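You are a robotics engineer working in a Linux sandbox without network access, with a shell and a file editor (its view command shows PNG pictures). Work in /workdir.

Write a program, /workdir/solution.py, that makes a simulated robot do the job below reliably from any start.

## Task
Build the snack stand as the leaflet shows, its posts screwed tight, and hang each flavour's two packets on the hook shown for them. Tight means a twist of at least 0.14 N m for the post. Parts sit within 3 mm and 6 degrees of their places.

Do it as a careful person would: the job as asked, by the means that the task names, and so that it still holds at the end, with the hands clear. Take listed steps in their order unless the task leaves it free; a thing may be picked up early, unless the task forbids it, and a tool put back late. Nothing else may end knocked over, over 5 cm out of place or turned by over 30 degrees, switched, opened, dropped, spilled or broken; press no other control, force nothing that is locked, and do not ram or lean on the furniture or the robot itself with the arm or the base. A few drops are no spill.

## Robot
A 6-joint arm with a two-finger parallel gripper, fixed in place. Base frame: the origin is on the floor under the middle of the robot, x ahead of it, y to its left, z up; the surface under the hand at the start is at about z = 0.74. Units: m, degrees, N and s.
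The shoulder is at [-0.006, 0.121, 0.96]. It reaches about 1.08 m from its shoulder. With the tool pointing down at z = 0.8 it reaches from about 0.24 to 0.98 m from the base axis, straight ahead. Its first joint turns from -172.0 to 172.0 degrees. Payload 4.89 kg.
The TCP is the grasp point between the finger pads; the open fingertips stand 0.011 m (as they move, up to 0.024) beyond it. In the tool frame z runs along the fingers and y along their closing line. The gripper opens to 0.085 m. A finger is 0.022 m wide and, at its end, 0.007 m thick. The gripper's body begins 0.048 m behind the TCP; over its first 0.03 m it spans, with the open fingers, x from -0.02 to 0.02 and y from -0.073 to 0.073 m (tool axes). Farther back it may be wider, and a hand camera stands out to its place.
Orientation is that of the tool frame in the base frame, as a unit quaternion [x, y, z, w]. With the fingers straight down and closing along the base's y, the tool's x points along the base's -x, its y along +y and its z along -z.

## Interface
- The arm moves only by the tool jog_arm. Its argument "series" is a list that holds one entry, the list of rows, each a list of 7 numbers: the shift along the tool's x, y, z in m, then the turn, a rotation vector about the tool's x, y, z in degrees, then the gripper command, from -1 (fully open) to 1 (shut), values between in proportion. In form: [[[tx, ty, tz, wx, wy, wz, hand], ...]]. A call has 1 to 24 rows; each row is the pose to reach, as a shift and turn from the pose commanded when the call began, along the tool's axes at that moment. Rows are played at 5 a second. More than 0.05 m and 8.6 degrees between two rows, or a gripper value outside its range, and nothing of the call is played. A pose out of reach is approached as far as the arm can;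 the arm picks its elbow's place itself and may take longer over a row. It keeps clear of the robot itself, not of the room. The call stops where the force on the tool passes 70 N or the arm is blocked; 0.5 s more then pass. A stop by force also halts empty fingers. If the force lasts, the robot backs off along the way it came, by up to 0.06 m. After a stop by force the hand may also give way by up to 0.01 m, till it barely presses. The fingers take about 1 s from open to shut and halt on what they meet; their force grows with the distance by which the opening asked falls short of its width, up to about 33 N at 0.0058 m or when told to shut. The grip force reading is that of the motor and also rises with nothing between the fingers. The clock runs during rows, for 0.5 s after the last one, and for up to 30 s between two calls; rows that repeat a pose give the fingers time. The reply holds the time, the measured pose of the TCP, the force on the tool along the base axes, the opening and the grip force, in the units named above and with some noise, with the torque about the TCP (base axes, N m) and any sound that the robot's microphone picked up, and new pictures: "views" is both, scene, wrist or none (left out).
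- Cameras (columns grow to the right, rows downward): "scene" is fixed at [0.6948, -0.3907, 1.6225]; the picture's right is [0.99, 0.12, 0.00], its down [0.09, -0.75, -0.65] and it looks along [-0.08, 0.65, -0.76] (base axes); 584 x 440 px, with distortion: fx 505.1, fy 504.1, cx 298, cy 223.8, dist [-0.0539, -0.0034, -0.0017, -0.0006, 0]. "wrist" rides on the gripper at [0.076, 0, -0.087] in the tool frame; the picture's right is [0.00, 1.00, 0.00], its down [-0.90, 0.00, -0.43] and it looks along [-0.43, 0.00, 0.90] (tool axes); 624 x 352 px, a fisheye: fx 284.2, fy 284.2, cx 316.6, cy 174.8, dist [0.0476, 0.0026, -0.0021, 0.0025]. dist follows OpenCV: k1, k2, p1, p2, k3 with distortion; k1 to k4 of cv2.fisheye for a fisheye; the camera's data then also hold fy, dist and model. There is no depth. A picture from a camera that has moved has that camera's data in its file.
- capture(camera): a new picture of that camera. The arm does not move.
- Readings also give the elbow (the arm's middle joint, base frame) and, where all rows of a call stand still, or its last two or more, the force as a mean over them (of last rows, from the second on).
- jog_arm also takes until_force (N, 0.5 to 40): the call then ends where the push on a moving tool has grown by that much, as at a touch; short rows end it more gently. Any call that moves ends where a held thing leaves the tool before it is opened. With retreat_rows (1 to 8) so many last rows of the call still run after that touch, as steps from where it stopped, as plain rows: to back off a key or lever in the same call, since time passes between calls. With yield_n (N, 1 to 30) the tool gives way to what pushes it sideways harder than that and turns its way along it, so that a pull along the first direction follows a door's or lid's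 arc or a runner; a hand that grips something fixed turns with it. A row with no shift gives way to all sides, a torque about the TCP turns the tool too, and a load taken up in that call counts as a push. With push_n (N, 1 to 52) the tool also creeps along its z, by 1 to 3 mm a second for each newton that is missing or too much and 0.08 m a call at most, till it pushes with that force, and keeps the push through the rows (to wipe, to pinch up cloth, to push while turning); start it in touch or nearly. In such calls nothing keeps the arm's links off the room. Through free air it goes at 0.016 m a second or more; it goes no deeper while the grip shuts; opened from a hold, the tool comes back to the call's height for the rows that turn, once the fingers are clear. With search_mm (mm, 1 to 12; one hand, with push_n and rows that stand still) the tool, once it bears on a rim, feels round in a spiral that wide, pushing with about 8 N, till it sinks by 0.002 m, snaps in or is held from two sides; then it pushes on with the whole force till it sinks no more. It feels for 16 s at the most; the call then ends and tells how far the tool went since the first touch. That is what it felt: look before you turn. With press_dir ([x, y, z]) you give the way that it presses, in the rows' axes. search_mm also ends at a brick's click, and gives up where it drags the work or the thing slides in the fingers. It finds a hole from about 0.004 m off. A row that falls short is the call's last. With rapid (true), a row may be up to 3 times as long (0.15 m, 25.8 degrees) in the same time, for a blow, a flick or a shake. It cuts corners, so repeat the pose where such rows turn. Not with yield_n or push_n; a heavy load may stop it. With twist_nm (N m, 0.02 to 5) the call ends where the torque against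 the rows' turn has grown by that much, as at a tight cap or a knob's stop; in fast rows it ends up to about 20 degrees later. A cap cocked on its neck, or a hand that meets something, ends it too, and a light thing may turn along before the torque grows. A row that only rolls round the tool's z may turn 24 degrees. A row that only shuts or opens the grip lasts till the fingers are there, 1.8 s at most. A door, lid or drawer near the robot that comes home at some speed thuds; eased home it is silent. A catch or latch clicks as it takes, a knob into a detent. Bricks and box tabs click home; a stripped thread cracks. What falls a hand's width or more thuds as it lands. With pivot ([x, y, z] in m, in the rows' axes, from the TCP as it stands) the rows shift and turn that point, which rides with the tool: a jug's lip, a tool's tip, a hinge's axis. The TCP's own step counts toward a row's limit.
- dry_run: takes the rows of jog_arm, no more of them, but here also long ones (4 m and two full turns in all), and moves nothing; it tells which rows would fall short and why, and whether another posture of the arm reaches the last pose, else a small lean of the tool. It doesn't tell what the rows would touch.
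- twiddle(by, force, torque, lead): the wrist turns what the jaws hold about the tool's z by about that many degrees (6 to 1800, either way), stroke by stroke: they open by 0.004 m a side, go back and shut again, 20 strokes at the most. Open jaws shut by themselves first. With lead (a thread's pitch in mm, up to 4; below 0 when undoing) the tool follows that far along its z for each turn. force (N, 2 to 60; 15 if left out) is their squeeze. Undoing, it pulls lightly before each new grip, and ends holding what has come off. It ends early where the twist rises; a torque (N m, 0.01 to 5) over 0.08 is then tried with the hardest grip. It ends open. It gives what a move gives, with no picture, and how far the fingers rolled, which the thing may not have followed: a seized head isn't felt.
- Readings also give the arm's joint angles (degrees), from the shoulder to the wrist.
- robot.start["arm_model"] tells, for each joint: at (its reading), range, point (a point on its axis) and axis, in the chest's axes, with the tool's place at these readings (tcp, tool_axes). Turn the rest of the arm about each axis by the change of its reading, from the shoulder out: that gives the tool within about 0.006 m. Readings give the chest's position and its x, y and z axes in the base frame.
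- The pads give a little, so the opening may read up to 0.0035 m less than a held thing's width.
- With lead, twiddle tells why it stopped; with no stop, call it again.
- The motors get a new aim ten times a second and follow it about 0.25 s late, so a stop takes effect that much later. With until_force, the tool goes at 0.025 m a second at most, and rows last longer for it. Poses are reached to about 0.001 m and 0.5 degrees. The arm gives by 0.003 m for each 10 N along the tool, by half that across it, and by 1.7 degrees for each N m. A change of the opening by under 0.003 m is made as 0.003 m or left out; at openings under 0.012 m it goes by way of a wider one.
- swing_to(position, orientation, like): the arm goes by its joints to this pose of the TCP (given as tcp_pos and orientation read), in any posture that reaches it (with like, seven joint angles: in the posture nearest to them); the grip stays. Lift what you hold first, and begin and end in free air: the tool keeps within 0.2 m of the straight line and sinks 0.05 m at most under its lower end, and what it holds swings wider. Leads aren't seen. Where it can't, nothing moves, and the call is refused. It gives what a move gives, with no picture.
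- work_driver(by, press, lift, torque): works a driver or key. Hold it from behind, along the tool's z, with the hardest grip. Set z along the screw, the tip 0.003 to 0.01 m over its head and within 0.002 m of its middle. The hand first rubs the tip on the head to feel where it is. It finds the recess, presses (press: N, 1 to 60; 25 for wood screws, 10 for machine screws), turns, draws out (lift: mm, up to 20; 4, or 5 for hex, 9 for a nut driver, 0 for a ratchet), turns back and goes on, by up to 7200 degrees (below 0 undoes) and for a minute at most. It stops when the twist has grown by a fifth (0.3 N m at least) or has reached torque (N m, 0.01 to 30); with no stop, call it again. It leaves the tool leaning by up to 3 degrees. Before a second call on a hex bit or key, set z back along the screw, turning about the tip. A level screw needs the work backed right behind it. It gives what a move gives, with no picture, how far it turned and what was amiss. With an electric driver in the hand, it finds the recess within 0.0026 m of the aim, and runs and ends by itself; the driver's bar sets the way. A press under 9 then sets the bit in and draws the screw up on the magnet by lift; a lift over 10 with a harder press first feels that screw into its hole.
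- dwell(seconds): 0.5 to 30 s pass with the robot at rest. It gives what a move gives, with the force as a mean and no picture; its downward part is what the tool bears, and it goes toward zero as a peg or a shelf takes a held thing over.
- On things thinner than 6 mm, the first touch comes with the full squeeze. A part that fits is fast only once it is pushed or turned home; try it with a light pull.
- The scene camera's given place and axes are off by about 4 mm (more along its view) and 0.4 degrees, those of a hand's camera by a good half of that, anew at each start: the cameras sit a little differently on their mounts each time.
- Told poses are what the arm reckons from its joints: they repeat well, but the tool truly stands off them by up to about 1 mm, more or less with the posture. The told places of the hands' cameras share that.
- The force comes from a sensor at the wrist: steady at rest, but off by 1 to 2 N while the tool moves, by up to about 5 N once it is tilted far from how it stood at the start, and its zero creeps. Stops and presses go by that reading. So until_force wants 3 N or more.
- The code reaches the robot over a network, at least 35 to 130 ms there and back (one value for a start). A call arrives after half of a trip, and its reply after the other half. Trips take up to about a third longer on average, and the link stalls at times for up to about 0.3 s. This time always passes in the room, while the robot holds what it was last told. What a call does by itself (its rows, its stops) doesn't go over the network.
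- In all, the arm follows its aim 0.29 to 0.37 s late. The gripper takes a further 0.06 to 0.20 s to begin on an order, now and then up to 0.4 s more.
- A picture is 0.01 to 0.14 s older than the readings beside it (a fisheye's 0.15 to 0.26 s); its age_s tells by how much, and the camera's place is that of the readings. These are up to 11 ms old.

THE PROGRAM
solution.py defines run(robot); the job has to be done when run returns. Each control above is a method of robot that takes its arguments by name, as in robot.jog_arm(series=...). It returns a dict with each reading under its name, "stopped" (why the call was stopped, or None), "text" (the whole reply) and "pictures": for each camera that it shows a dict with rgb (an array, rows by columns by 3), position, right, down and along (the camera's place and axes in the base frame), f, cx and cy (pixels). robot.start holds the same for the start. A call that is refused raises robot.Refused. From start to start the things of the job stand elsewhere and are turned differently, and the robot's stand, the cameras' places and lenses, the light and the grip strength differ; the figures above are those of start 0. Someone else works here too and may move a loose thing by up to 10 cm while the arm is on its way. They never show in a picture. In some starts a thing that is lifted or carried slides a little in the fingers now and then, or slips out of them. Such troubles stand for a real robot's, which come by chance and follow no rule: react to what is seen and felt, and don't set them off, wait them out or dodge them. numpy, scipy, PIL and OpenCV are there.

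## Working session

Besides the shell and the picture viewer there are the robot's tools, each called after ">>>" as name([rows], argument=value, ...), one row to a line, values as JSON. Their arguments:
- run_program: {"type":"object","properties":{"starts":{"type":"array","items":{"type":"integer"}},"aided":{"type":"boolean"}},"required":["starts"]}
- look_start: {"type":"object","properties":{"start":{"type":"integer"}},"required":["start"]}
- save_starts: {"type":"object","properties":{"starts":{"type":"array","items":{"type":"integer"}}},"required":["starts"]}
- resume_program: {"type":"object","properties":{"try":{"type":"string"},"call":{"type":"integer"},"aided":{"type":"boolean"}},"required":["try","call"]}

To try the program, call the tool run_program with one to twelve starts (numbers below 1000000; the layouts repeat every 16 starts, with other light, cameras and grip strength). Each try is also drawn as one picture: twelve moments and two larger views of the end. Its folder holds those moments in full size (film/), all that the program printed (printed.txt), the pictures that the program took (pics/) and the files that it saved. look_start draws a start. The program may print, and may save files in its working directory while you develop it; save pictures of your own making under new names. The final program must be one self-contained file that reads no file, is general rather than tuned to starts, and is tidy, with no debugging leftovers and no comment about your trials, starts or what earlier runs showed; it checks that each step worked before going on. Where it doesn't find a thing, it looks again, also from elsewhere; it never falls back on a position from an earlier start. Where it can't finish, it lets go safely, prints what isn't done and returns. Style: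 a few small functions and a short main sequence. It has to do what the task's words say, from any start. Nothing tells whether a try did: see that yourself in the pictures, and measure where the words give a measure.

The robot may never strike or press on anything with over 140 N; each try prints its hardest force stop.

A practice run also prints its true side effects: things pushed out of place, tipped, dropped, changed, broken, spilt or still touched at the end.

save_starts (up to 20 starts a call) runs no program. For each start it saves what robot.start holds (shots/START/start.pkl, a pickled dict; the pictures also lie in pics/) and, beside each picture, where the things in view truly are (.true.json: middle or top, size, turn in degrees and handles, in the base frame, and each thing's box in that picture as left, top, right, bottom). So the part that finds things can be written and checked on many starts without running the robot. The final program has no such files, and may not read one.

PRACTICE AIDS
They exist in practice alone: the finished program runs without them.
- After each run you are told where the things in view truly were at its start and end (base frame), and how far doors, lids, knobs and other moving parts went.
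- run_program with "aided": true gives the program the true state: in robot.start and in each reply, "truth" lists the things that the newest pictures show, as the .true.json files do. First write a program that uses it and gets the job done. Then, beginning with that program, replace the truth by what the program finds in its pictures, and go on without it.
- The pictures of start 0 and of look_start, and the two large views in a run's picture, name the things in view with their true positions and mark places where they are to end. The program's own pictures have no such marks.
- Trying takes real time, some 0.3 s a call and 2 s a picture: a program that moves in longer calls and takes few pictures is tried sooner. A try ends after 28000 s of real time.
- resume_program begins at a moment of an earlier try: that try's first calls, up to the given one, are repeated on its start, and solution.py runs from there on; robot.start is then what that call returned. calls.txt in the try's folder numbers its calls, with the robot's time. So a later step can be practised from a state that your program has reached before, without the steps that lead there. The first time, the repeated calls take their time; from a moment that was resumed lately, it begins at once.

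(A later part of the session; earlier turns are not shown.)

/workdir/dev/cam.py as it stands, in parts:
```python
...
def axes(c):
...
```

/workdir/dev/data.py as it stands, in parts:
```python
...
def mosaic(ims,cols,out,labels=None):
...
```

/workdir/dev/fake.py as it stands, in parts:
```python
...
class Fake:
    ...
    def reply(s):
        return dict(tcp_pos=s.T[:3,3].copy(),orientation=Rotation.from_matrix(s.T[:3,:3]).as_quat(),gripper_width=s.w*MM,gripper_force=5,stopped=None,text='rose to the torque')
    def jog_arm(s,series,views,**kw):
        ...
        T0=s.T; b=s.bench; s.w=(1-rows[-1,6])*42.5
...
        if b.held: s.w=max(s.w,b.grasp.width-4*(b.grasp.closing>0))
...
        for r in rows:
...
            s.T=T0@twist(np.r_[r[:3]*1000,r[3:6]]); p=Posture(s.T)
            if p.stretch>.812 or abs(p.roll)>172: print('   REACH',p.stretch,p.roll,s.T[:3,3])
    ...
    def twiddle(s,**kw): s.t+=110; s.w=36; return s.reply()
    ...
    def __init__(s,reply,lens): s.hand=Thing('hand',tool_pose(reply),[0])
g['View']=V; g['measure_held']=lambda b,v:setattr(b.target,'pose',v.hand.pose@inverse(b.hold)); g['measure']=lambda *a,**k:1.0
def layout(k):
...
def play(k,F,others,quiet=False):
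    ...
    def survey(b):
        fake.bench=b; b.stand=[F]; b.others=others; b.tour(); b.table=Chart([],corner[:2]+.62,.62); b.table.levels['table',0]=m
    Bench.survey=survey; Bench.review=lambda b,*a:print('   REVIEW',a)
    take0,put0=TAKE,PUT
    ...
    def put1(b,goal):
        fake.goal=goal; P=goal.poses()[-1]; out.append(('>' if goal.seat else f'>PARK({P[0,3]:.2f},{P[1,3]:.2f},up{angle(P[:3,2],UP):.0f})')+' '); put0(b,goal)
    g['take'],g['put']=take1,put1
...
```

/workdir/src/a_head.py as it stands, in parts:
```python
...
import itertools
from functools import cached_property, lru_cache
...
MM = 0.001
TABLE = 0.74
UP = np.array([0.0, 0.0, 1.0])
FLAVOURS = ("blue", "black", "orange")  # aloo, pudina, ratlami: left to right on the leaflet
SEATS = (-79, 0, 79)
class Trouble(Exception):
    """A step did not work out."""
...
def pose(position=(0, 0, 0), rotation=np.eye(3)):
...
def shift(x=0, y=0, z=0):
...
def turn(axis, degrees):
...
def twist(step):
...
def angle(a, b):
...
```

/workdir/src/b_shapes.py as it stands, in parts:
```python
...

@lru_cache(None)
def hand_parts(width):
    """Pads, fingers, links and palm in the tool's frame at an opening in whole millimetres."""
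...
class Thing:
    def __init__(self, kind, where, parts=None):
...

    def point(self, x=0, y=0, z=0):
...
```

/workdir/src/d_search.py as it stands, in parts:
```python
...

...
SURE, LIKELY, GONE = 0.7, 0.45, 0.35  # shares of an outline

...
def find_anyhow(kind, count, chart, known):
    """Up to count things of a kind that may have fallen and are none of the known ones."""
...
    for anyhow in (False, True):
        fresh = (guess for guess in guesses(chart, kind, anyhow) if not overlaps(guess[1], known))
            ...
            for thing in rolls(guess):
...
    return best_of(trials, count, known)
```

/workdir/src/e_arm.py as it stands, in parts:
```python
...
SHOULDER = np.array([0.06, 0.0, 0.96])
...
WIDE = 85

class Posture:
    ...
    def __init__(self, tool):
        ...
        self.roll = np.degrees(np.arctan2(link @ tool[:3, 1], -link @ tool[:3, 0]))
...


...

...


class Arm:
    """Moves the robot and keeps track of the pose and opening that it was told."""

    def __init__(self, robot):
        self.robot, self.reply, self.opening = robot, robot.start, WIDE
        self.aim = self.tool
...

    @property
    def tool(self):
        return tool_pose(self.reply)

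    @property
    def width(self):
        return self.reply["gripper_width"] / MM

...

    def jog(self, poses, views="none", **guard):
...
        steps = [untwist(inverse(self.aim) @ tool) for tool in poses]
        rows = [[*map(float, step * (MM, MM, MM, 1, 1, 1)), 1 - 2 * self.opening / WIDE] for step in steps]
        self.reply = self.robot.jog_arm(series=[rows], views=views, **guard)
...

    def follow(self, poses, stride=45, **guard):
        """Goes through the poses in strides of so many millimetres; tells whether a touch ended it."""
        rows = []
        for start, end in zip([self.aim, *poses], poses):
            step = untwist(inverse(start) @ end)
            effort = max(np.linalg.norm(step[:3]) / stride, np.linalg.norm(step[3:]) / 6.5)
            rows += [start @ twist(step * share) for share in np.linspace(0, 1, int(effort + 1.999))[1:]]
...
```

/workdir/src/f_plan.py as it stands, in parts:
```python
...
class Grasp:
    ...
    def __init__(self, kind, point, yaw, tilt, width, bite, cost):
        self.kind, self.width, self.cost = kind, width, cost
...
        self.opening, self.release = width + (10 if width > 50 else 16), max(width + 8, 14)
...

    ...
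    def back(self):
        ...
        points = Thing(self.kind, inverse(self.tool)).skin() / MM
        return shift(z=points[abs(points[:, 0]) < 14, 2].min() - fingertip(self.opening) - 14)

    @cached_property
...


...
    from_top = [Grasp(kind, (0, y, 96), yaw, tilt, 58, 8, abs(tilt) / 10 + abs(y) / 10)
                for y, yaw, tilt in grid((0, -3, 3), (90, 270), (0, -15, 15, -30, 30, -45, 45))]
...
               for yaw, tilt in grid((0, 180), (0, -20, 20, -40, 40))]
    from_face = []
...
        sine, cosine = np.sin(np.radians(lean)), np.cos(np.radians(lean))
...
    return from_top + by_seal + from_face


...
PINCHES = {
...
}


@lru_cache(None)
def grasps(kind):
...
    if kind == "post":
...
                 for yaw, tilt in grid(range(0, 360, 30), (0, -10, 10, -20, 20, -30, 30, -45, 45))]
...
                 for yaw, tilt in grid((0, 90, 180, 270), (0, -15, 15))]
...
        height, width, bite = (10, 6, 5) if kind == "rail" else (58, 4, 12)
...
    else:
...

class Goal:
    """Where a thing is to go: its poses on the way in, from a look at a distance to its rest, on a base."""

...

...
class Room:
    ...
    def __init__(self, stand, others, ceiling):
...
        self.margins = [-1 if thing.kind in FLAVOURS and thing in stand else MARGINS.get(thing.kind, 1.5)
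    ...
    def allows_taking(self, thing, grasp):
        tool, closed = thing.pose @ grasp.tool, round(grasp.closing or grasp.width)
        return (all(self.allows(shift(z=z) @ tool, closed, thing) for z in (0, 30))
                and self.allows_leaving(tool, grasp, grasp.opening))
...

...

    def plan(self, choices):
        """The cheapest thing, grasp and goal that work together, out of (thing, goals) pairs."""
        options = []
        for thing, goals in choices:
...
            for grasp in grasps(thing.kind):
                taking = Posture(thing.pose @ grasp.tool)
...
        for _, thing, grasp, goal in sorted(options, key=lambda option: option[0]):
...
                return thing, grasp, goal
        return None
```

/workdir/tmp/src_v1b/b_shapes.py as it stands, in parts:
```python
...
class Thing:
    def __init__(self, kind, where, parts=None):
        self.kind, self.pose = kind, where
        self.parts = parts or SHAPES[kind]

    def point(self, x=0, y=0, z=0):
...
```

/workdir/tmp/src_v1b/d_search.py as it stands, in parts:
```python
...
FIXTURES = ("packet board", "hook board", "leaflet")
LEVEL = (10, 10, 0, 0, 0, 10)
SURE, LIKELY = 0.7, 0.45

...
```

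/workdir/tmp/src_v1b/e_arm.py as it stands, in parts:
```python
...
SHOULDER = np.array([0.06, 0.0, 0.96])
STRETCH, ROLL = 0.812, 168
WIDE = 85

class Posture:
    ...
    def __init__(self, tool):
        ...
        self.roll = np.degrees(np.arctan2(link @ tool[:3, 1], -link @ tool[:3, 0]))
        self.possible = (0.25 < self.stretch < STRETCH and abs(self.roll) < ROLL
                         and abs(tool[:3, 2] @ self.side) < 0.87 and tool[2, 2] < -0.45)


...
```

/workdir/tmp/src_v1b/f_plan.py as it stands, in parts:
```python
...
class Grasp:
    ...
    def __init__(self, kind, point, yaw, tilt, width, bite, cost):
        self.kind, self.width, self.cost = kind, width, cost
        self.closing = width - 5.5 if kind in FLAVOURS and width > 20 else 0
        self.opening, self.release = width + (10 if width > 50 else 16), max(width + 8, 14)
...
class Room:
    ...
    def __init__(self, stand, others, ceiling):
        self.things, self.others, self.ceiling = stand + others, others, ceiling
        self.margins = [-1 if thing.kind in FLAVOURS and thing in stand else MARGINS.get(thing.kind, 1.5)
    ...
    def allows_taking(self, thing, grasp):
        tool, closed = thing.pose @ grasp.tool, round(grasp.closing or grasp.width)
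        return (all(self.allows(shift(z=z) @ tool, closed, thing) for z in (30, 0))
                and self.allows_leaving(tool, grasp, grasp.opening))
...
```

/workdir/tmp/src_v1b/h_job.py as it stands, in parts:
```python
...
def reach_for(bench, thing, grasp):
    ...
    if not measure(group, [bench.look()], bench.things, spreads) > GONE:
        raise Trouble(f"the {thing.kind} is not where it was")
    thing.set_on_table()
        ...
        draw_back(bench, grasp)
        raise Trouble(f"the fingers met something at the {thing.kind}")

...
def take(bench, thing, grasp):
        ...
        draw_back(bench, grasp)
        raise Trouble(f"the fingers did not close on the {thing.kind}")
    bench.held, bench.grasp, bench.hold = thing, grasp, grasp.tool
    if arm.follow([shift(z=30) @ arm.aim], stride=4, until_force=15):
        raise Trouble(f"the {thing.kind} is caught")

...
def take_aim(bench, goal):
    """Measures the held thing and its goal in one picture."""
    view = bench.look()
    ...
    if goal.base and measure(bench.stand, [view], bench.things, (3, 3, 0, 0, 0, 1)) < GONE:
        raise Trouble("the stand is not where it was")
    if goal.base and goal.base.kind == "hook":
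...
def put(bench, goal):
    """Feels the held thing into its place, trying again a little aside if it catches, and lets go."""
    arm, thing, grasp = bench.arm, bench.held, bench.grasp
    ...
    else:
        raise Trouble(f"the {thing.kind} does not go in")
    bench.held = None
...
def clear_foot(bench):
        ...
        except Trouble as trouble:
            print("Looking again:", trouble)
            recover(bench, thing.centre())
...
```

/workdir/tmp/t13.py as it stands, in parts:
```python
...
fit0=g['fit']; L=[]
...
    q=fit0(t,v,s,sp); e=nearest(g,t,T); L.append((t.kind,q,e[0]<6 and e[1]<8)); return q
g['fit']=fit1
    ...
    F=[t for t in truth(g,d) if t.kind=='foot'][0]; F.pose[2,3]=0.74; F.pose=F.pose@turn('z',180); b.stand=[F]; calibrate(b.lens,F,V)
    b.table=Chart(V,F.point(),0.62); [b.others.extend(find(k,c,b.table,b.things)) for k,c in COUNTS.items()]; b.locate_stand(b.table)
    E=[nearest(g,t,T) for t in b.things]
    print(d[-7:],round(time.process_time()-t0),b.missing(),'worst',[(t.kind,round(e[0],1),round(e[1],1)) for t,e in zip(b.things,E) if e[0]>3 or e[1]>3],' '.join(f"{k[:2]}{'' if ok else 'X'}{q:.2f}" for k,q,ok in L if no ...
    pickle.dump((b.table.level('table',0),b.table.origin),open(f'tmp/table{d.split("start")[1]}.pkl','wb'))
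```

```bash
cd /workdir
python3 - <<'E'
p='src/d_search.py'; s=open(p).read()
s=s.replace('''    trials = []
    for anyhow in (False, True):''','''    trials, scene = [], [thing for thing in known if thing.kind != "foot"]
    for anyhow in (False, True):''')
s=s.replace('''                share = fit(thing, chart.views, known, (6, 6, 6, 12, 12, 12))
                trials += [(share + score / 2, thing)] * int(share > LIKELY)
    return best_of(trials, count, known)''','''                thing.share = fit(thing, chart.views, scene, LOOSE)
                if thing.share > LIKELY:
                    trials.append((thing.share + score / 2, thing))
    return best_of(trials, count, known)''')
s=s.replace("LEVEL = (10, 10, 0, 0, 0, 10)\n","LEVEL, LOOSE = (10, 10, 0, 0, 0, 10), (6, 6, 6, 12, 12, 12)\n")
open(p,'w').write(s)
p='src/b_shapes.py'; s=open(p).read()
s=s.replace('''        self.kind, self.pose = kind, where
        self.parts = parts or SHAPES[kind]
''','''        self.kind, self.pose, self.parts = kind, where, parts or SHAPES[kind]
        self.share = 0  # of its outline, when it was found
''')
open(p,'w').write(s)
p='src/e_arm.py'; s=open(p).read()
a=s.index("class Arm:")
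s=s[:a]+'''TOUCHED, LOOSENED = "as much as was asked", "left the tool"  # words in the reasons for a stop


class Arm:
    """Moves the robot and keeps track of the pose and opening that it was told."""

    def __init__(self, robot):
        self.robot, self.reply, self.opening = robot, robot.start, WIDE
        self.aim = self.tool
        self.carried = None  # the width of what is being carried

    @property
    def tool(self):
        return tool_pose(self.reply)

    @property
    def width(self):
        return self.reply["gripper_width"] / MM

    def grips(self, width):
        """Whether the fingers press on something that wide."""
        return max(width - 6, width / 2) < self.width < width + 2 and self.reply["gripper_force"] > 0.8

    def jog(self, poses, views="none", **guard):
        """One call; gives the reason if it ended early."""
        steps = [untwist(inverse(self.aim) @ tool) for tool in poses]
        rows = [[*map(float, step * (MM, MM, MM, 1, 1, 1)), 1 - 2 * self.opening / WIDE] for step in steps]
        self.reply = self.robot.jog_arm(series=[rows], views=views, **guard)
        stopped = self.reply["stopped"] or ""
        self.aim = self.tool if stopped or "push_n" in guard else poses[-1]
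        if self.carried and not self.grips(self.carried):
            raise Trouble("the thing has slipped out of the fingers")
        return stopped

    def follow(self, poses, stride=45, **guard):
        """Goes through the poses in strides of so many millimetres; tells whether a touch ended it."""
        rows = []
        for start, end in zip([self.aim, *poses], poses):
            step = untwist(inverse(start) @ end)
            effort = max(np.linalg.norm(step[:3]) / stride, np.linalg.norm(step[3:]) / 6.5)
            rows += [start @ twist(step * share) for share in np.linspace(0, 1, int(effort + 1.999))[1:]]
        for first in range(0, len(rows), 22):
            stopped = self.jog(rows[first:first + 22], **guard)
            if TOUCHED in stopped:
                return True
            if LOOSENED in stopped and self.carried:
                gaps = [np.linalg.norm(untwist(inverse(self.aim) @ row)) for row in rows[first:first + 22]]
                return self.follow(rows[first + np.argmin(gaps) + 1:], stride, **guard)
            if stopped:
                raise Trouble(stopped)
        return False

    def settle(self, tool):
        """Goes to a pose nearby and allows for what the readings show to be left."""
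        self.follow([tool], stride=15)
        self.jog([tool] * 2)
        self.aim = self.aim @ twist(untwist(inverse(self.aim) @ self.tool) * 0.7)

    def rub(self, sweep):
        """Slides to and fro by a vector while pressing lightly."""
        shares = np.interp(np.arange(1, 25), (0, 6, 18, 24), (0, 1, -1, 0))
        self.jog([pose(share * sweep) @ self.aim for share in shares], push_n=4, yield_n=4)

    def grip(self, opening):
        self.opening, self.carried = opening, None
        for _ in range(4):
            if not self.jog([self.aim] * 3):
                break

    def picture(self):
        self.jog([self.aim] * 2, views="wrist")
        return self.reply

    def tighten(self):
        """Screws down what is between the fingers; tells whether it came tight."""
        self.reply = self.robot.twiddle(by=1800, lead=1.25, torque=0.2, force=20)
        self.aim, self.opening = self.tool, round(self.width)
        return "rose to the torque" in self.reply["text"]
'''
open(p,'w').write(s)

p='src/f_plan.py'; s=open(p).read()
s=s.replace('''        self.closing = width - 5.5 if kind in FLAVOURS and width > 20 else 0''','''        self.closing = width - 5.5 if kind in FLAVOURS and width > 6 else 0''')
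s=s.replace('''        return shift(z=points[abs(points[:, 0]) < 14, 2].min() - fingertip(self.opening) - 14)
''','''        return shift(z=points[abs(points[:, 0]) < 14, 2].min() - fingertip(self.opening) - 14)

    @cached_property
    def clean(self):
        """Whether the hand touches the thing only with its pads."""
        thing, parts = Thing(self.kind, inverse(self.tool)), hand_parts(self.width + 2) + BULK
        hand = Thing("hand", pose(), parts)
        return min(hand.distances(thing.skin()).min(), thing.distances(hand_corners(self.width + 2)).min()) > 0.3
''')
a=s.index("@lru_cache(None)\ndef grasps"); b=s.index("class Goal")
s=s[:a]+'''def packet_grasps(kind):
    from_top = [Grasp(kind, (0, y, 96), yaw, tilt, 58, 8, abs(tilt) / 10 + abs(y) / 10)
                for y, yaw, tilt in grid((0, -3, 3), (90, 270), (0, -15, 15, -30, 30, -45, 45))]
    by_seal = [Grasp(kind, (0, 0, 98), yaw, tilt, 2, 8, 10 + abs(tilt) / 10)
               for yaw, tilt in grid((0, 180), (0, -20, 20, -40, 40))]
    from_face = []
    leans = (-70, -50, -40, -25, 0, 20, 30, 40, 50, 60, 70)
    for z, yaw, side, lean, depth in grid((12, 28, 45, 62, 76), (90, 270), (-1, 1), leans, (7, 4)):
        sine, cosine = np.sin(np.radians(lean)), np.cos(np.radians(lean))
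        bite = (depth - 11 * abs(sine)) / cosine  # the pads' leading corners go that deep past the middle
        point = (0, 0, z + bite * sine - 11 * cosine * np.sign(lean))
        from_face.append(Grasp(kind, point, yaw, side * (90 - lean), 58, bite, 12 - depth + abs(z - 45) / 15))
    return from_top + by_seal + from_face


# For things that have fallen over: (points, yaws, tilts, width, bites). These only serve to set them up again.
ROUGH, ALL_ROUND = 20, range(-165, 181, 15)
PINCHES = {
    "post": [([(0, 0, 122)], range(0, 360, 30), (-90, -55, -45, 45, 55, 90), 25, (3, 5, 9))],
    "hook": [(grid(0, 0, (10, 14)), (0, 180), range(-90, 91, 15), 5, (-2, -0.5, 2, 4, 7)),
             (grid(0, (0, -3), (-6, 0)), (90, 270), ALL_ROUND, 18, (-2, 1, 4, 7))],
    **dict.fromkeys(FLAVOURS, [(grid((-12, 12), 0, 32), (0, 180), ALL_ROUND, 17, (6, 12))]),
}


@lru_cache(None)
def grasps(kind):
    rough = [Grasp(kind, point, yaw, tilt, width, bite, ROUGH + (12 - bite) / 3)
             for points, yaws, tilts, width, bites in PINCHES.get(kind, ()) for point in points
             for yaw, tilt, bite in grid(yaws, tilts, bites)]
    if kind == "post":
        usual = [Grasp(kind, (0, 0, 122), yaw, tilt, 25, 13, abs(tilt) / 10)
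                 for yaw, tilt in grid(range(0, 360, 30), (0, -10, 10, -20, 20, -30, 30, -45, 45))]
    elif kind == "hook":
        usual = [Grasp(kind, (0, 0, 10), yaw, tilt, 18 if yaw % 180 else 5, 4, abs(tilt) / 10 + yaw % 180 / 60)
                 for yaw, tilt in grid((0, 90, 180, 270), (0, -15, 15))]
    elif kind in ("rail", "sign"):
        height, width, bite = (10, 6, 5) if kind == "rail" else (58, 4, 12)
        usual = [Grasp(kind, (x if yaw else -x, 0, height), yaw, tilt, width, bite, abs(tilt) / 10 + (50 - x) / 25)
                 for x, yaw, tilt in grid((50, 0, -50), (0, 180), (0, -15, 15, -30, 30))]
    else:
        usual = packet_grasps(kind)
    return usual + [grasp for grasp in rough if grasp.clean]


'''+s[b:]
a=s.index("    def plan(self")
s=s[:a]+'''    def allows_righting(self, thing, goal):
        """Whether a thing laid down there could next be taken so as to be stood up."""
        laid = Thing(thing.kind, goal.poses()[-1])
        room = Room(self.stand, [laid if other is thing else other for other in self.others], self.ceiling)
        return any(grasp.tool[2, 2] < -0.6 and room.allows_taking(laid, grasp) for grasp in grasps(thing.kind))

    def plan(self, choices):
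        """The cheapest thing, grasp and goal that work together, out of (thing, goals) pairs."""
        options = []
        for thing, goals in choices:
            ends = [(goal, goal.poses()[-1]) for goal in goals]
            for grasp in grasps(thing.kind):
                taking = Posture(thing.pose @ grasp.tool)
                for goal, end in ends if taking.possible else ():
                    if end[2] @ grasp.tool[:, 2] < STEEP and not (goal.seat and grasp.cost >= ROUGH):
                        putting = Posture(end @ grasp.tool)
                        strain = taking.strain + putting.strain + abs(taking.roll - putting.roll) / 1000
                        options += [(grasp.cost + goal.cost + strain, thing, grasp, goal)] * putting.possible
        allows_taking, allows_righting = lru_cache(None)(self.allows_taking), lru_cache(None)(self.allows_righting)
        for _, thing, grasp, goal in sorted(options, key=lambda option: option[0]):
            if (allows_taking(thing, grasp) and self.allows_putting(thing, grasp, goal, grasp.tool)
                    and (goal.poses()[-1][2, 2] > 0.9 or allows_righting(thing, goal))):
                return thing, grasp, goal
        return None
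'''
s=s.replace("        self.things, self.others, self.ceiling = stand + others, others, ceiling","        self.stand, self.others, self.things, self.ceiling = stand, others, stand + others, ceiling")
s=s.replace("for z in (30, 0))","for z in (0, 30))")
open(p,'w').write(s)
p='src/e_arm.py'; s=open(p).read()
s=s.replace('''STRETCH, ROLL = 0.812, 168
''','''STRETCH, ROLL, STEEP = 0.812, 168, -0.45  # limits of the arm's length, the wrist's roll, the tool's upward part
''')
s=s.replace('''        self.possible = (0.25 < self.stretch < STRETCH and abs(self.roll) < ROLL
                         and abs(tool[:3, 2] @ self.side) < 0.87 and tool[2, 2] < -0.45)
''','''        self.strain = abs(self.roll) / 1000 + 4 * (1 + tool[2, 2]) ** 2
        self.possible = bool(0.25 < self.stretch < STRETCH and abs(self.roll) < ROLL
                             and abs(tool[:3, 2] @ self.side) < 0.87 and tool[2, 2] < STEEP)
''')
open(p,'w').write(s)
E
cat > src/g_bench.py <<'E'


# ---------------------------------------------------------------- keeping track of the things

COUNTS = {**dict.fromkeys(FIXTURES, 1), "post": 2, "rail": 1, "sign": 1, "hook": 3, **dict.fromkeys(FLAVOURS, 2)}
# Where the camera looks from, as (yaw, pitch, distance): on a tour, round a place, and close to one thing.
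TOUR = {"hook board": [(-20, 0, 0.37), (40, -10, 0.35)],
        "foot": [(110, 0, 0.36), (10, 20, 0.4), (0, -15, 0.33), (-110, 0, 0.36)],
        "packet board": [(-90, 0, 0.42), (-30, 10, 0.42), (30, 0, 0.42), (90, 0, 0.42)]}
ROUND = [(-100, 0, 0.38), (-45, 15, 0.38), (0, -15, 0.38), (45, 15, 0.38), (100, 0, 0.38)]
CLOSE = [(120, 5, 0.26), (40, 10, 0.26), (0, -20, 0.23), (-40, 10, 0.26), (-120, 5, 0.26)]
# How things may be set down on the table, as (cost, pose): upright, or lying on the way there.
PARKED = {
    **dict.fromkeys(("post", "rail", "sign"), [(0, shift())]),
    "hook": [(0, shift(z=19.7) @ turn("x", 7)), (10, shift(z=6.5) @ turn("x", -90)),
             (10, shift(z=9) @ turn("y", 90)), (10, shift(z=9) @ turn("y", -90))],
    **dict.fromkeys(FLAVOURS, [(0, shift()), (10, shift(0, -54, 8.5) @ turn("x", -90)),
                               (10, shift(0, 54, 8.5) @ turn("x", 90))]),
}


class Bench:
    """The things on the table as last seen, and the hand that moves among them."""

    def __init__(self, robot):
        self.arm, self.lens = Arm(robot), Lens()
        self.stand, self.others = [], []  # the stand begins with its foot
        self.table = None  # a chart of the whole table
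        self.target = None  # the thing that the hand went for last
        self.grasp = self.hold = None  # hold is the tool's pose in the target's frame while it is held

    @property
    def things(self):
        return self.stand + self.others

    def missing(self):
        counts = {kind: count - sum(thing.kind == kind for thing in self.things) for kind, count in COUNTS.items()}
        return {kind: count for kind, count in counts.items() if count > 0}

    def forget(self, thing):
        self.others = [other for other in self.others if other is not thing]

    def ceiling(self):
        """The height above which everything but the leaflet is cleared."""
        return TABLE + (0.26 if any(thing.kind == "sign" for thing in self.stand) else 0.205)

    def room(self, *more):
        return Room(self.stand, self.others + list(more), self.ceiling())

    def load(self):
        """Points of the hand and of what it holds, in the tool's frame."""
        held = [carry(inverse(self.hold), part.corners) for part in self.target.parts] if self.arm.carried else []
        return np.concatenate([hand_corners(self.arm.opening), *held])

    def rise(self):
        self.arm.follow(ascent(self.arm.aim, self.load(), self.ceiling()), stride=30)

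    def travel(self, tool, opening=None, descend=True):
        """Goes up, across above everything, and down to the pose."""
        self.rise()
        self.arm.opening = opening or self.arm.opening
        load, height = self.load(), self.ceiling()
        down = ascent(lifted(tool, load, 0), load, height)[::-1]
        self.arm.follow([lifted(step, load, height) for step in crossing(self.arm.aim, down[0])])
        if descend:
            self.arm.follow(down, stride=30)

    def look(self):
        return View(self.arm.picture(), self.lens)

    def view(self, point, yaw, pitch, distance, room=None):
        """A picture of a point, taken toward the bearing yaw; from below the ceiling only where a room allows it."""
        tool = turn("z", yaw) @ DOWN @ turn("y", -pitch)
        tool[:3, 3] = point - tool[:3, :3] @ (np.array([-0.43, 0, 0.903]) * distance + (0.076, 0, -0.087))
        tool = lifted(rolled(tool, np.clip(Posture(tool).roll, -150, 150)), hand_corners(WIDE), TABLE + 0.13)
        way = ascent(tool, hand_corners(WIDE), self.ceiling())
        self.travel(tool, WIDE, descend=room and all(room.allows(step, WIDE) for step in way))
        return self.look()

    def views(self, point, stations, turned=0, room=None):
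        return [self.view(point, bearing(point) + yaw + turned, *rest, room) for yaw, *rest in stations]

    def tour(self, turned=0):
        return [view for kind, stations in TOUR.items() for thing in self.things if thing.kind == kind
                for view in self.views(thing.point(z=25), stations, turned)]

    def chart(self, views, centre, half):
        return Chart(views, centre, half, [thing for thing in self.things if thing.kind not in FLAT])

    def survey(self):
        """Finds the foot and the boards from high up, then everything from nearer by."""
        views = []
        for bearings in ((60, 20, -20), (-60, 0, 40, 100)):
            views += [self.view(carry(turn("z", yaw), np.array([0.75, 0, TABLE])), yaw, 5, 0.58) for yaw in bearings]
            self.lens.balance(views)
            chart = Chart(views, (0.3, 0), 1.0)
            self.stand = find("foot", 1, chart, [])
            self.others = [thing for kind in BOARDS for thing in find(kind, 1, chart, self.stand)]
            if len(self.things) == 3:
                break
        if not self.stand:
            raise Trouble("the foot is nowhere to be seen")
        views = self.tour()
        self.lens.balance(views)
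        calibrate(self.lens, self.stand[0], views)
        self.others, self.table = [], Chart(views, self.stand[0].point(), 0.62)
        for kind, count in COUNTS.items():
            self.others += find(kind, count, self.table, self.things)
        self.locate_stand(self.table)
        if self.missing():
            self.search(self.chart(views, self.stand[0].point(), 0.62))

    def search(self, chart):
        """Looks closely at what in a chart may be the missing things, and adopts the likeliest."""
        for kind, count in self.missing().items():
            if kind in FIXTURES:
                self.others += find(kind, count, Chart(chart.views, self.stand[0].point(), 0.7), self.things)
                continue
            trials = []
            for guess in find_anyhow(kind, count + 2, chart, self.things):
                if sum(share > SURE for share, _ in trials) < count:
                    views = self.views(guess.centre(), CLOSE, room=self.room(guess))
                    near = self.chart(views, guess.centre(), np.ptp(guess.skin(), axis=0).max() / 2 + 0.06)
                    known = self.things + [thing for share, thing in trials if share > SURE]
                    trials += [(thing.share, thing) for thing in find_anyhow(kind, 1, near, known)]
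            self.others += best_of(trials, count, self.things)

    def locate_stand(self, chart):
        """Sets the stand, with all that is on it, where and which way round it fits best."""
        relative = [inverse(self.stand[0].pose) @ thing.pose for thing in self.stand]
        feet, trials = self.stand[:1] + [foot for _, foot in itertools.islice(guesses(chart, "foot"), 1)], []
        for foot, yaw in itertools.product(feet, (0, 180)):
            place = foot.pose @ turn("z", yaw)
            group = [Thing(thing.kind, place @ local) for thing, local in zip(self.stand, relative)]
            trials.append((np.nan_to_num(measure(group, chart.views, self.others, LEVEL)), group))
        share, group = max(trials, key=lambda trial: trial[0])
        if share < GONE:
            raise Trouble("the stand is nowhere to be seen")
        for thing, twin in zip(self.stand, group):
            thing.pose = twin.pose

    def is_gone(self, thing, views):
        """Whether the views should show the thing where it was, and do not; follows it if it was only nudged."""
        scene, twin = [other for other in self.things[1:] if other is not thing], Thing(thing.kind, thing.pose)
        share = measure([Thing(thing.kind, thing.pose)], views, scene, (1, 1, 1, 1, 1, 1), reaches=(3, 2))
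        if fit(twin, views, scene, LEVEL if thing.kind in FIXTURES else LOOSE) > max(share + 0.1, 0.6):
            thing.pose = twin.pose
            return False
        return share < GONE

    def review(self, place=None, turned=0):
        """Looks round a place, or over the whole table, for whatever is no longer where it was."""
        if place is None:
            centre, half, views = self.stand[0].point(), 0.62, self.tour(turned + 35)
        else:
            centre, half = np.r_[place[:2], TABLE + 0.02], 0.3
            views = self.views(centre, ROUND, turned)
        if np.linalg.norm(self.stand[0].point() - centre) < 0.25:
            self.locate_stand(Chart(views, self.stand[0].point(), 0.3))
        self.others = [thing for thing in self.others if not self.is_gone(thing, views)]
        self.search(self.chart(views, centre, half))

    def parkings(self, thing, shunned=()):
        """Goals on the bare table, well within reach and away from the stand and the shunned things."""
        chart = self.table
        bare = (cv2.blur(chart.level("table", 0), (5, 5)) > 130).astype(np.uint8)
        for other in self.things:
            if other is not thing:
                cells = cv2.convexHull(((other.skin() - chart.origin)[:, 1::-1] / chart.CELL).astype(np.int32))
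                cv2.fillConvexPoly(bare, cells, 0)
                cv2.polylines(bare, [cells], True, 0, 40 if other.kind == "foot" or other in shunned else 1)
        gaps = cv2.distanceTransform(bare, cv2.DIST_L2, 5) * chart.CELL
        spots = chart.origin + np.argwhere(gaps[::6, ::6, None] > 0.03) * 6 * chart.CELL
        spots = spots[abs(np.linalg.norm(spots[:, :2], axis=1) - 0.66) < 0.17]
        goals = []
        for (cost, rest), yaw in itertools.product(PARKED[thing.kind], range(0, 360, 30)):
            turned = turn("z", yaw) @ rest
            cells = (spots[:, None] + Thing(thing.kind, turned).skin()[::7] - chart.origin)[..., :2] / chart.CELL
            room = gaps[tuple(np.clip(cells.astype(int), 0, chart.size - 1).T)].min(0)
            costs = np.linalg.norm(spots - self.stand[0].point(), axis=1) - 10 * np.minimum(room, 0.05) + 0.5
            goals += [Goal([pose(spots[i] + z * MM * UP) @ turned for z in (50, 8, 0)], cost=cost + costs[i])
                      for i in np.argsort(costs)[:37:12] if room[i] > 0.02]
        return goals
E
cat > src/h_hand.py <<'E'


# ---------------------------------------------------------------- handling

NUDGES = [(0, 0), (0, 1), (0, -1), (1.5, 0), (-1.5, 0), (1.5, 2), (-1.5, -2), (-1.5, 2), (1.5, -2)]
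# How far from its place a thing may be, in millimetres, and yet be on its way in rather than caught.
SLACK = {"post": 5.5, "rail": 10, "sign": 9, "hook": 8.5, **dict.fromkeys(FLAVOURS, 10)}


def reach_for(bench, thing, grasp):
    """Brings the open fingers round a thing, after seeing that it is still there."""
    arm, mounted = bench.arm, thing in bench.stand
    bench.target, bench.grasp = thing, grasp
    bench.travel(thing.pose @ grasp.tool @ grasp.back, grasp.opening)
    group, spreads = (bench.stand, LEVEL) if mounted else ([thing], (8, 8, 0.3, 0.5, 0.5, 8))
    before = thing.pose
    if not measure(group, [bench.look()], bench.things[1:], spreads) > (GONE / 2 if thing.share > SURE else GONE):
        thing.pose = thing.pose if mounted else before
        bench.forget(thing)
        raise Trouble(f"the {thing.kind} is not where it was")
    thing.set_on_table()
    tool = thing.pose @ grasp.tool
    arm.settle(tool @ grasp.back)
    if arm.follow([tool], stride=4, until_force=4):
        if np.linalg.norm((arm.tool - tool)[:3, 3]) > 2 * MM:
            let_go(bench, grasp.opening)
            raise Trouble(f"the fingers met something at the {thing.kind}")
        arm.follow([shift(z=1.5) @ arm.aim])


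def let_go(bench, opening):
    """Opens the fingers and draws them back."""
    bench.hold = None
    bench.arm.grip(opening)
    bench.arm.follow([bench.arm.aim @ bench.grasp.back], stride=10)


def take(bench, thing, grasp):
    arm = bench.arm
    reach_for(bench, thing, grasp)
    x, _, z = carry(inverse(thing.pose @ grasp.tool), arm.tool[:3, 3]) / MM
    arm.grip(grasp.closing)
    if not arm.grips(grasp.width):
        let_go(bench, grasp.opening)
        bench.forget(thing)
        raise Trouble(f"the fingers did not close on the {thing.kind}")
    bench.hold, thing.share = grasp.tool @ shift(x, 0, z), 0
    if arm.follow([shift(z=30) @ arm.aim], stride=4, until_force=15):
        raise Trouble(f"the {thing.kind} is caught")
    arm.carried = grasp.width


def measure_held(bench, view):
    """Sees how far the thing has slid down between the pads, and how far it has swung."""
    thing, tool, soft = bench.target, view.hand.pose, bench.target.kind in FLAVOURS
    frame = tool @ turn("y", np.degrees(np.arctan2(-tool[2, 0], -tool[2, 2]))) @ shift(z=15)
    spreads = (2, 0.3, 4, 0.5, 8, 2) if soft else (0.3, 0.3, 3, 0.3, 1 if bench.grasp.cost >= ROUGH else 0.2, 0.1)
    scene, trials = [other for other in bench.things if other is not thing], []
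    for slide, swing in grid((0, 4), (0, -15, 15) if soft else 0):
        twin = Thing(thing.kind, frame @ shift(z=slide) @ turn("y", swing) @ inverse(frame) @ tool @ inverse(bench.hold))
        share = np.nan_to_num(measure([twin], [view], scene, spreads, frame))
        trials.append((share - slide / 60 - abs(swing) / 250, twin.pose))
    share, where = max(trials, key=lambda trial: trial[0])
    if share > GONE / 2:
        bench.hold = inverse(where) @ tool
    thing.pose = tool @ inverse(bench.hold)


def take_aim(bench, goal):
    """Measures the held thing and its goal in one picture."""
    view = bench.look()
    measure_held(bench, view)
    if goal.base and measure(bench.stand, [view], bench.things, (3, 3, 0, 0, 0, 1)) < GONE:
        raise Trouble("the stand is not where it was")
    if goal.base and goal.base.kind == "hook":
        measure([goal.base], [view], bench.things, (0.5, 0.3, 0.3, 0.5, 0.3, 3), goal.base.pose)


def shortfall(bench, goal):
    """How far the held thing is from its rest, in millimetres along the goal's axes."""
    return carry(inverse(goal.poses()[-1]), (bench.arm.tool @ inverse(bench.hold))[:3, 3]) / MM


def touch_down(bench, goal):
    bench.arm.follow([shift(z=-4 - shortfall(bench, goal)[2]) @ bench.arm.aim], stride=2.5, until_force=4)


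def saddle(bench, goal):
    """Rubs a hook across the rail till its legs slip over, then along it till it drops between the pips."""
    along, across, _ = goal.poses()[-1][:3, :3].T * MM
    for sweep, height in [(2.5 * across, SLACK["hook"])] * 3 + [(4 * along, 2)]:
        if height < shortfall(bench, goal)[2] < (30 if height > 2 else SLACK["hook"]):
            bench.arm.rub(sweep)
            touch_down(bench, goal)


def put(bench, goal):
    """Feels the held thing into its place, trying again a little aside if it catches, and lets go."""
    arm, thing = bench.arm, bench.target
    bench.travel(goal.poses()[0] @ bench.hold)
    for nudge in NUDGES:
        take_aim(bench, goal)
        way = [step @ shift(*nudge) @ bench.hold for step in goal.poses()]
        arm.settle(way[1])
        hanging = goal.seat and thing.kind in FLAVOURS
        arm.follow(way[2:] if hanging else [shift(z=-4) @ way[-1]], stride=2.5, until_force=4)
        if not goal.seat:
            break
        if thing.kind == "hook":
            saddle(bench, goal)
        measure_held(bench, bench.look())
        error = carry(inverse(goal.poses()[-1]), thing.point(z=93 * hanging)) / MM - (0, 0, 93 * hanging)
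        if np.linalg.norm(error) < SLACK[thing.kind] and shortfall(bench, goal)[2] < SLACK[thing.kind]:
            break
        arm.follow(way[-2::-1] if hanging and error[1] > -30 else way[1::-1], stride=6)
    else:
        raise Trouble(f"the {thing.kind} does not go in")
    thing.pose = goal.poses()[-1]
    let_go(bench, bench.grasp.release)


def set_down(bench):
    """Lowers whatever is in the fingers till it bears, and lets go."""
    arm = bench.arm
    arm.grip(bench.grasp.closing)
    if arm.grips(max(arm.width, 2)):
        depth = carry(arm.aim, hand_corners(round(arm.width)))[:, 2].min() - TABLE
        with contextlib.suppress(Trouble):
            arm.follow([pose(-depth * UP) @ arm.aim], stride=4, until_force=3)
    bench.target.pose = arm.tool @ inverse(bench.hold)
    bench.forget(bench.target)
    let_go(bench, bench.grasp.opening)


def empty_hand(bench):
    """Parks what is still safely held, or else lets go where the hand is."""
    arm, thing = bench.arm, bench.target
    if arm.carried and arm.grips(arm.carried):
        room, goals = bench.room(), sorted(bench.parkings(thing), key=lambda goal: goal.cost)
        goal = next((goal for goal in goals if room.allows_putting(thing, bench.grasp, goal, bench.hold)), None)
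        if goal:
            put(bench, goal)
    if bench.hold is not None:
        set_down(bench)


def attempt(bench, action, *arguments):
    """Runs an action; after trouble it empties the hand and looks round."""
    try:
        return action(bench, *arguments)
    except Trouble as trouble:
        print("Looking again:", trouble)
    places = []
    for _ in range(3):
        places.insert(0, bench.target.centre() if bench.hold is None else bench.arm.tool[:3, 3])
        with contextlib.suppress(Trouble):
            empty_hand(bench)
            return bench.review(places[0])
    raise Trouble("the table cannot be made out any more")
E
git init -q . 2>/dev/null; rm -rf .git; mv src/h_job.py tmp/h_job_v1.py; sed -i 's/^import itertools/import contextlib\nimport itertools/' src/a_head.py
cat > src/i_job.py <<'E'


# ---------------------------------------------------------------- the stand

class Seat:
    """A place on the stand. The way in is a list of offsets from it; on is the seat that carries it."""

    def __init__(self, name, kind, place, way, on=None):
        self.name, self.kind, self.place, self.way, self.on = name, kind, place, way, on
        self.thing, self.done = None, False

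    def base(self, bench):
        return self.on.thing if self.on else bench.stand[0]

    def goals(self, bench):
        yaws = {"post": range(0, 360, 30), "hook": [0]}.get(self.kind, (0, 180))
        return [Goal([self.place @ shift(0, y, z) @ turn("z", yaw) for y, z in self.way], self.base(bench), self)
                for yaw in yaws]


def leaflet_steps():
    """The seats, step by step as the leaflet shows them."""
    def above(*heights):
        return [(0, height) for height in heights]

    posts = [[Seat(f"{side} post", "post", shift(x, 37.5, 9), above(45, 17, 5))]
             for side, x in zip(("left", "right"), ENDS)]
    rail = Seat("rail", "rail", shift(0, 37.5, 139), above(55, 41, 0))
    hooks = [Seat(f"hook for the {colour} packets", "hook", shift(x, 37.5, 159), above(40, 26, 0))
             for colour, x in zip(FLAVOURS, SEATS)]
    rounds = [[Seat(f"{which} {colour} packet", colour, shift(0, -out, -107.5),
                    [(out - 110, 7), (out - 92, 7), (out - 80, 6.5), (out - 68, 3.5), (0, 3.5), (0, 1)], hook)
               for colour, hook in zip(FLAVOURS, hooks)] for which, out in (("first", 22), ("second", 46))]
    sign = Seat("sign", "sign", shift(0, 37.5, 159), above(35, 21, 0))
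    return [*posts, [rail], hooks, *rounds, [sign]]


# For each kind: the height of the point to look at, and how far (mm) and skew (degrees) it may sit.
CHECKS = {"post": (110, 3, 5), "rail": (0, 2.5, 4), "hook": (0, 2.8, 8), "sign": (30, 2.5, 4),
          **dict.fromkeys(FLAVOURS, (80, 18, 15))}


def inspect(bench, seat, thing, raised=0):
    """Sees from two sides whether the thing sits in the seat."""
    height, far, skew = CHECKS[thing.kind]
    facing = bearing(bench.stand[0].pose[:3, 1])
    views = [bench.view(thing.point(z=height), facing + side, 10, 0.25) for side in (-45, 45)]
    measure(bench.stand, views, bench.things, (3, 3, 0, 0, 0, 1))
    share = measure([thing], views, bench.things, (4, 4, 4, 4, 4, 0 if thing.kind == "post" else 4))
    wanted = seat.base(bench).pose @ seat.place @ shift(z=raised)
    wanted = wanted if wanted[:3, 0] @ thing.pose[:3, 0] > 0 else wanted @ turn("z", 180)
    if not (share > GONE and np.linalg.norm((thing.pose - wanted)[:3, 3]) < far * MM
            and angle(wanted[:3, 2], thing.pose[:3, 2]) < skew):
        raise Trouble(f"the {seat.name} is not in its place")
    if thing.kind in ("post", "rail", "sign"):
        thing.pose = wanted


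def move(bench, thing, grasp, goal):
    take(bench, thing, grasp)
    put(bench, goal)
    if goal.seat:
        inspect(bench, goal.seat, thing, 5 if thing.kind == "post" else 0)
        bench.forget(thing)
        bench.stand.append(thing)
        goal.seat.thing, goal.seat.done = thing, thing.kind != "post"


def screw_tight(bench, seat):
    post, room = seat.thing, bench.room()
    upright = [grasp for grasp in grasps("post") if grasp.cost == 0 and room.allows_taking(post, grasp)]
    if not upright:
        raise Trouble(f"the {seat.name} is out of reach")
    reach_for(bench, post, min(upright, key=lambda grasp: abs(Posture(post.pose @ grasp.tool).roll + 40)))
    tight = any(bench.arm.tighten() for _ in range(5))
    let_go(bench, bench.grasp.opening)
    if not tight:
        raise Trouble(f"the {seat.name} does not come tight")
    post.pose = post.pose @ shift(z=-5)
    inspect(bench, seat, post)
    seat.done = True


def neighbours(bench, things, reach):
    """The loose things that lie within so many millimetres of these, the nearest first."""
    gaps = {other: min((thing.distances(other.skin()).min() for thing in things), default=reach)
            for other in bench.others if other.kind in PARKED and other not in things}
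    return sorted((other for other in gaps if gaps[other] < reach), key=gaps.get)


def clear_foot(bench):
    """Stands the packets that lie on or against the foot on the bare table."""
    for _ in range(8):
        litter = [thing for thing in neighbours(bench, bench.stand[:1], 20) if thing.kind in FLAVOURS]
        plan = bench.room().plan([(thing, bench.parkings(thing)) for thing in litter])
        if not plan:
            return
        attempt(bench, move, *plan)


def choose(bench, seats):
    """The next move toward filling the seats: straight there, by way of the table, or clearing a neighbour."""
    room = bench.room()
    choices = [(thing, seat.goals(bench)) for seat in seats for thing in bench.others if thing.kind == seat.kind]
    wanted = list(dict.fromkeys(thing for thing, _ in choices))
    plan = room.plan(choices) or room.plan([(thing, bench.parkings(thing)) for thing in wanted])
    for other in neighbours(bench, wanted + bench.stand[:1], 45) if wanted else ():
        plan = plan or room.plan([(other, bench.parkings(other, wanted))])
    return plan


def fill(bench, seats):
    """Does one step of the leaflet; tells whether it is done."""
    searches = 0
    for _ in range(6 * len(seats) + 6):
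        empty = [seat for seat in seats if not seat.done]
        if not empty:
            return True
        if empty[0].thing:
            attempt(bench, screw_tight, empty[0])
        elif plan := choose(bench, empty):
            attempt(bench, move, *plan)
        elif (searches := searches + 1) < 4:
            attempt(bench, Bench.review, None, 40 * searches - 40)
    return all(seat.done for seat in seats)


def run(robot):
    bench, steps = Bench(robot), leaflet_steps()
    try:
        bench.survey()
        clear_foot(bench)
        for seats in steps:
            if not fill(bench, seats):
                break
        bench.rise()
    except (Trouble, robot.Refused) as trouble:
        print("Stopped:", trouble)
    left = [seat.name for seats in steps for seat in seats if not seat.done]
    print("Not done: " + ", ".join(left) if left else "The stand is built and filled.")
E
python3 - <<'E'
p='dev/fake.py'; s=open(p).read()
s=s.replace("gripper_width=s.w*MM,","gripper_width=s.w*MM,gripper_force=5,")
s=s.replace("if b.held: s.w=","b.held=b.target if b.arm.carried else None\n        if b.held: s.w=")
s=s.replace("elif s.hold and s.w<s.hold: s.w=s.hold-2","elif s.hold and s.w<s.hold: s.w=s.hold-(2 if s.hold>10 else 0)")
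s=s.replace("for r in rows:\n","for r in rows:\n            P=T0@twist(np.r_[r[:3]*1000,r[3:6]])\n            if 'until_force' in kw and b.held and s.goal and (P@inverse(b.hold))[2,3]<s.goal.poses()[-1][2,3]-.001: s.T=s.goal.poses()[-1]@b.hold; s.t+=3; return {**s.reply(),'stopped':TOUCHED}\n")
s=s.replace("Bench.review=lambda b,p:None","Bench.review=lambda b,*a:print('   REVIEW',a)")
s=s.replace("P=goal.poses()[-1]; out","fake.goal=goal; P=goal.poses()[-1]; out")
s=s.replace("g['View']=V;","g['View']=V; g['measure_held']=lambda b,v:setattr(b.target,'pose',v.hand.pose@inverse(b.hold));")
s=s.replace("Chart([],corner+.62,.62)","Chart([],corner[:2]+.62,.62)")
open(p,'w').write(s)
p='tmp/t13.py'; s=open(p).read()
s=s.replace("def fit1(t,v,s):\n    q=fit0(t,v,s)","def fit1(t,v,s,sp):\n    q=fit0(t,v,s,sp)").replace("b.search(b.table);","[b.others.extend(find(k,c,b.table,b.things)) for k,c in COUNTS.items()];").replace("b.table.corner","b.table.origin")
open(p,'w').write(s)
E
export OMP_NUM_THREADS=1 OPENBLAS_NUM_THREADS=1; (python3 tmp/t13.py 0 19 > tmp/o1.txt 2>&1 &); timeout 500 python3 dev/fake.py 0 6 | cut -c1-330
```

```text
The stand is built and filled.
0 cpu 7 sim 894 calls 348 pics 83 pos> pos> rai> hoo[c0.0 l2]> hoo[c0.0 l2]> hoo[c0.0 l2]> bla> blu[c0.3 l0]> ora[c7.1 l31]> bla> blu> ora[c6.1 l24]>PARK(0.41,0.32,up90) ora[c5.0 l50]> sig>  {}
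The stand is built and filled.
1 cpu 4 sim 879 calls 334 pics 81 pos> pos> rai> hoo[c0.0 l2]> hoo[c0.0 l2]> hoo[c0.0 l2]> bla> ora[c0.3 l0]> blu[c0.3 l0]> ora> bla> blu> sig>  {}
The stand is built and filled.
2 cpu 3 sim 853 calls 331 pics 81 pos> pos> rai> hoo[c0.0 l2]> hoo[c0.0 l2]> hoo[c0.0 l2]> bla> blu[c0.3 l0]> ora[c0.3 l0]> blu> bla> ora[c5.0 l41]> sig>  {}
The stand is built and filled.
3 cpu 3 sim 931 calls 347 pics 81 pos> pos[c1.0 l10]> rai> hoo[c0.0 l2]> hoo[c0.0 l2]> hoo[c0.0 l2]> bla> ora[c0.3 l0]> blu[c0.3 l0]> ora> bla> blu> sig>  {}
The stand is built and filled.
4 cpu 6 sim 1101 calls 409 pics 87 bla[c5.0 l39]>PARK(0.46,0.40,up0) ora[c6.1 l40]>PARK(0.60,0.20,up0) pos> pos[c1.0 l10]> rai> hoo[c0.0 l2]> hoo[c0.0 l2]> hoo[c0.0 l2]> bla> blu[c0.3 l0]> ora[c0.3 l0]> bla> blu[c0.3 l0]> ora[c5.0 l41]>PARK(0.44,0.40,up0) ora> sig>  {}
The stand is built and filled.
5 cpu 3 sim 849 calls 332 pics 81 pos> pos[c1.0 l10]> rai> hoo[c0.0 l2]> hoo[c0.0 l2]> hoo[c0.0 l2]> bla> blu[c0.3 l0]> ora[c0.3 l0]> bla> blu[c1.5 l15]> ora[c5.0 l31]> sig>  {}
```

```bash
cd /workdir && export OMP_NUM_THREADS=1 OPENBLAS_NUM_THREADS=1; timeout 500 python3 dev/fake.py 6 16 | grep -v "is built" | sed 's/hoo\[c0.0 l2\]/hoo/g; s/\[c0.3 l0\]//g' | cut -c1-330; sleep 100; cat tmp/o1.txt | cut -c1-250
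```

```text
6 cpu 5 sim 914 calls 342 pics 81 pos> pos> rai> hoo> hoo> hoo> bla> blu> ora> ora> blu[c5.0 l41]> bla[c6.1 l31]> sig>  {}
7 cpu 4 sim 846 calls 330 pics 81 pos> pos> rai> hoo> hoo> hoo> bla> ora> blu> ora> blu> bla> sig>  {}
8 cpu 4 sim 964 calls 373 pics 85 blu[c5.0 l38]>PARK(0.63,0.46,up0) pos> pos> rai> hoo> hoo> hoo> bla> blu> ora> blu> bla[c5.0 l41]> ora[c5.0 l24]>PARK(0.19,0.56,up90) ora[c5.0 l40]> sig>  {}
9 cpu 4 sim 1058 calls 380 pics 81 pos> pos> rai> hoo> hoo> hoo> bla> blu> ora> ora> bla> blu> sig>  {}
10 cpu 4 sim 901 calls 363 pics 85 bla[c5.0 l23]>PARK(0.59,0.24,up0) pos> pos[c2.0 l20]> rai> hoo> hoo> hoo> bla> ora> blu> bla> ora> blu[c12.0 l20]>PARK(0.59,0.24,up0) blu> sig>  {}
11 cpu 4 sim 949 calls 359 pics 83 pos> pos[c1.0 l10]> rai> hoo> hoo> hoo> bla> ora> blu> bla> blu[c5.0 l41]> ora[c5.0 l39]>PARK(0.15,0.66,up90) ora[c5.0 l40]> sig>  {}
12 cpu 5 sim 929 calls 353 pics 83 pos> pos> rai> hoo> hoo> hoo> bla> ora> blu> blu> ora[c5.0 l41]> bla[c5.0 l24]>PARK(0.24,0.63,up90) bla[c5.0 l40]> sig>  {}
13 cpu 5 sim 942 calls 368 pics 85 ora[c5.0 l47]>PARK(0.52,0.64,up0) pos> pos> rai> hoo> hoo> hoo> bla> ora> blu> blu> bla[c5.0 l41]> ora[c5.0 l24]>PARK(0.21,0.59,up90) ora[c5.0 l40]> sig>  {}
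14 cpu 4 sim 917 calls 351 pics 83 pos> pos[c1.0 l10]> rai> hoo> hoo> hoo> bla> blu> ora> blu> bla> ora[c5.0 l39]>PARK(0.18,0.73,up90) ora[c5.0 l40]> sig>  {}
15 cpu 5 sim 936 calls 368 pics 85 ora[c6.1 l25]>PARK(0.59,0.15,up0) pos> pos[c1.0 l10]> rai> hoo> hoo> hoo> bla> ora> blu> bla[c1.5 l15]> blu[c5.0 l41]> ora[c7.2 l49]>PARK(0.29,0.65,up90) ora[c5.0 l40]> sig>  {}
```

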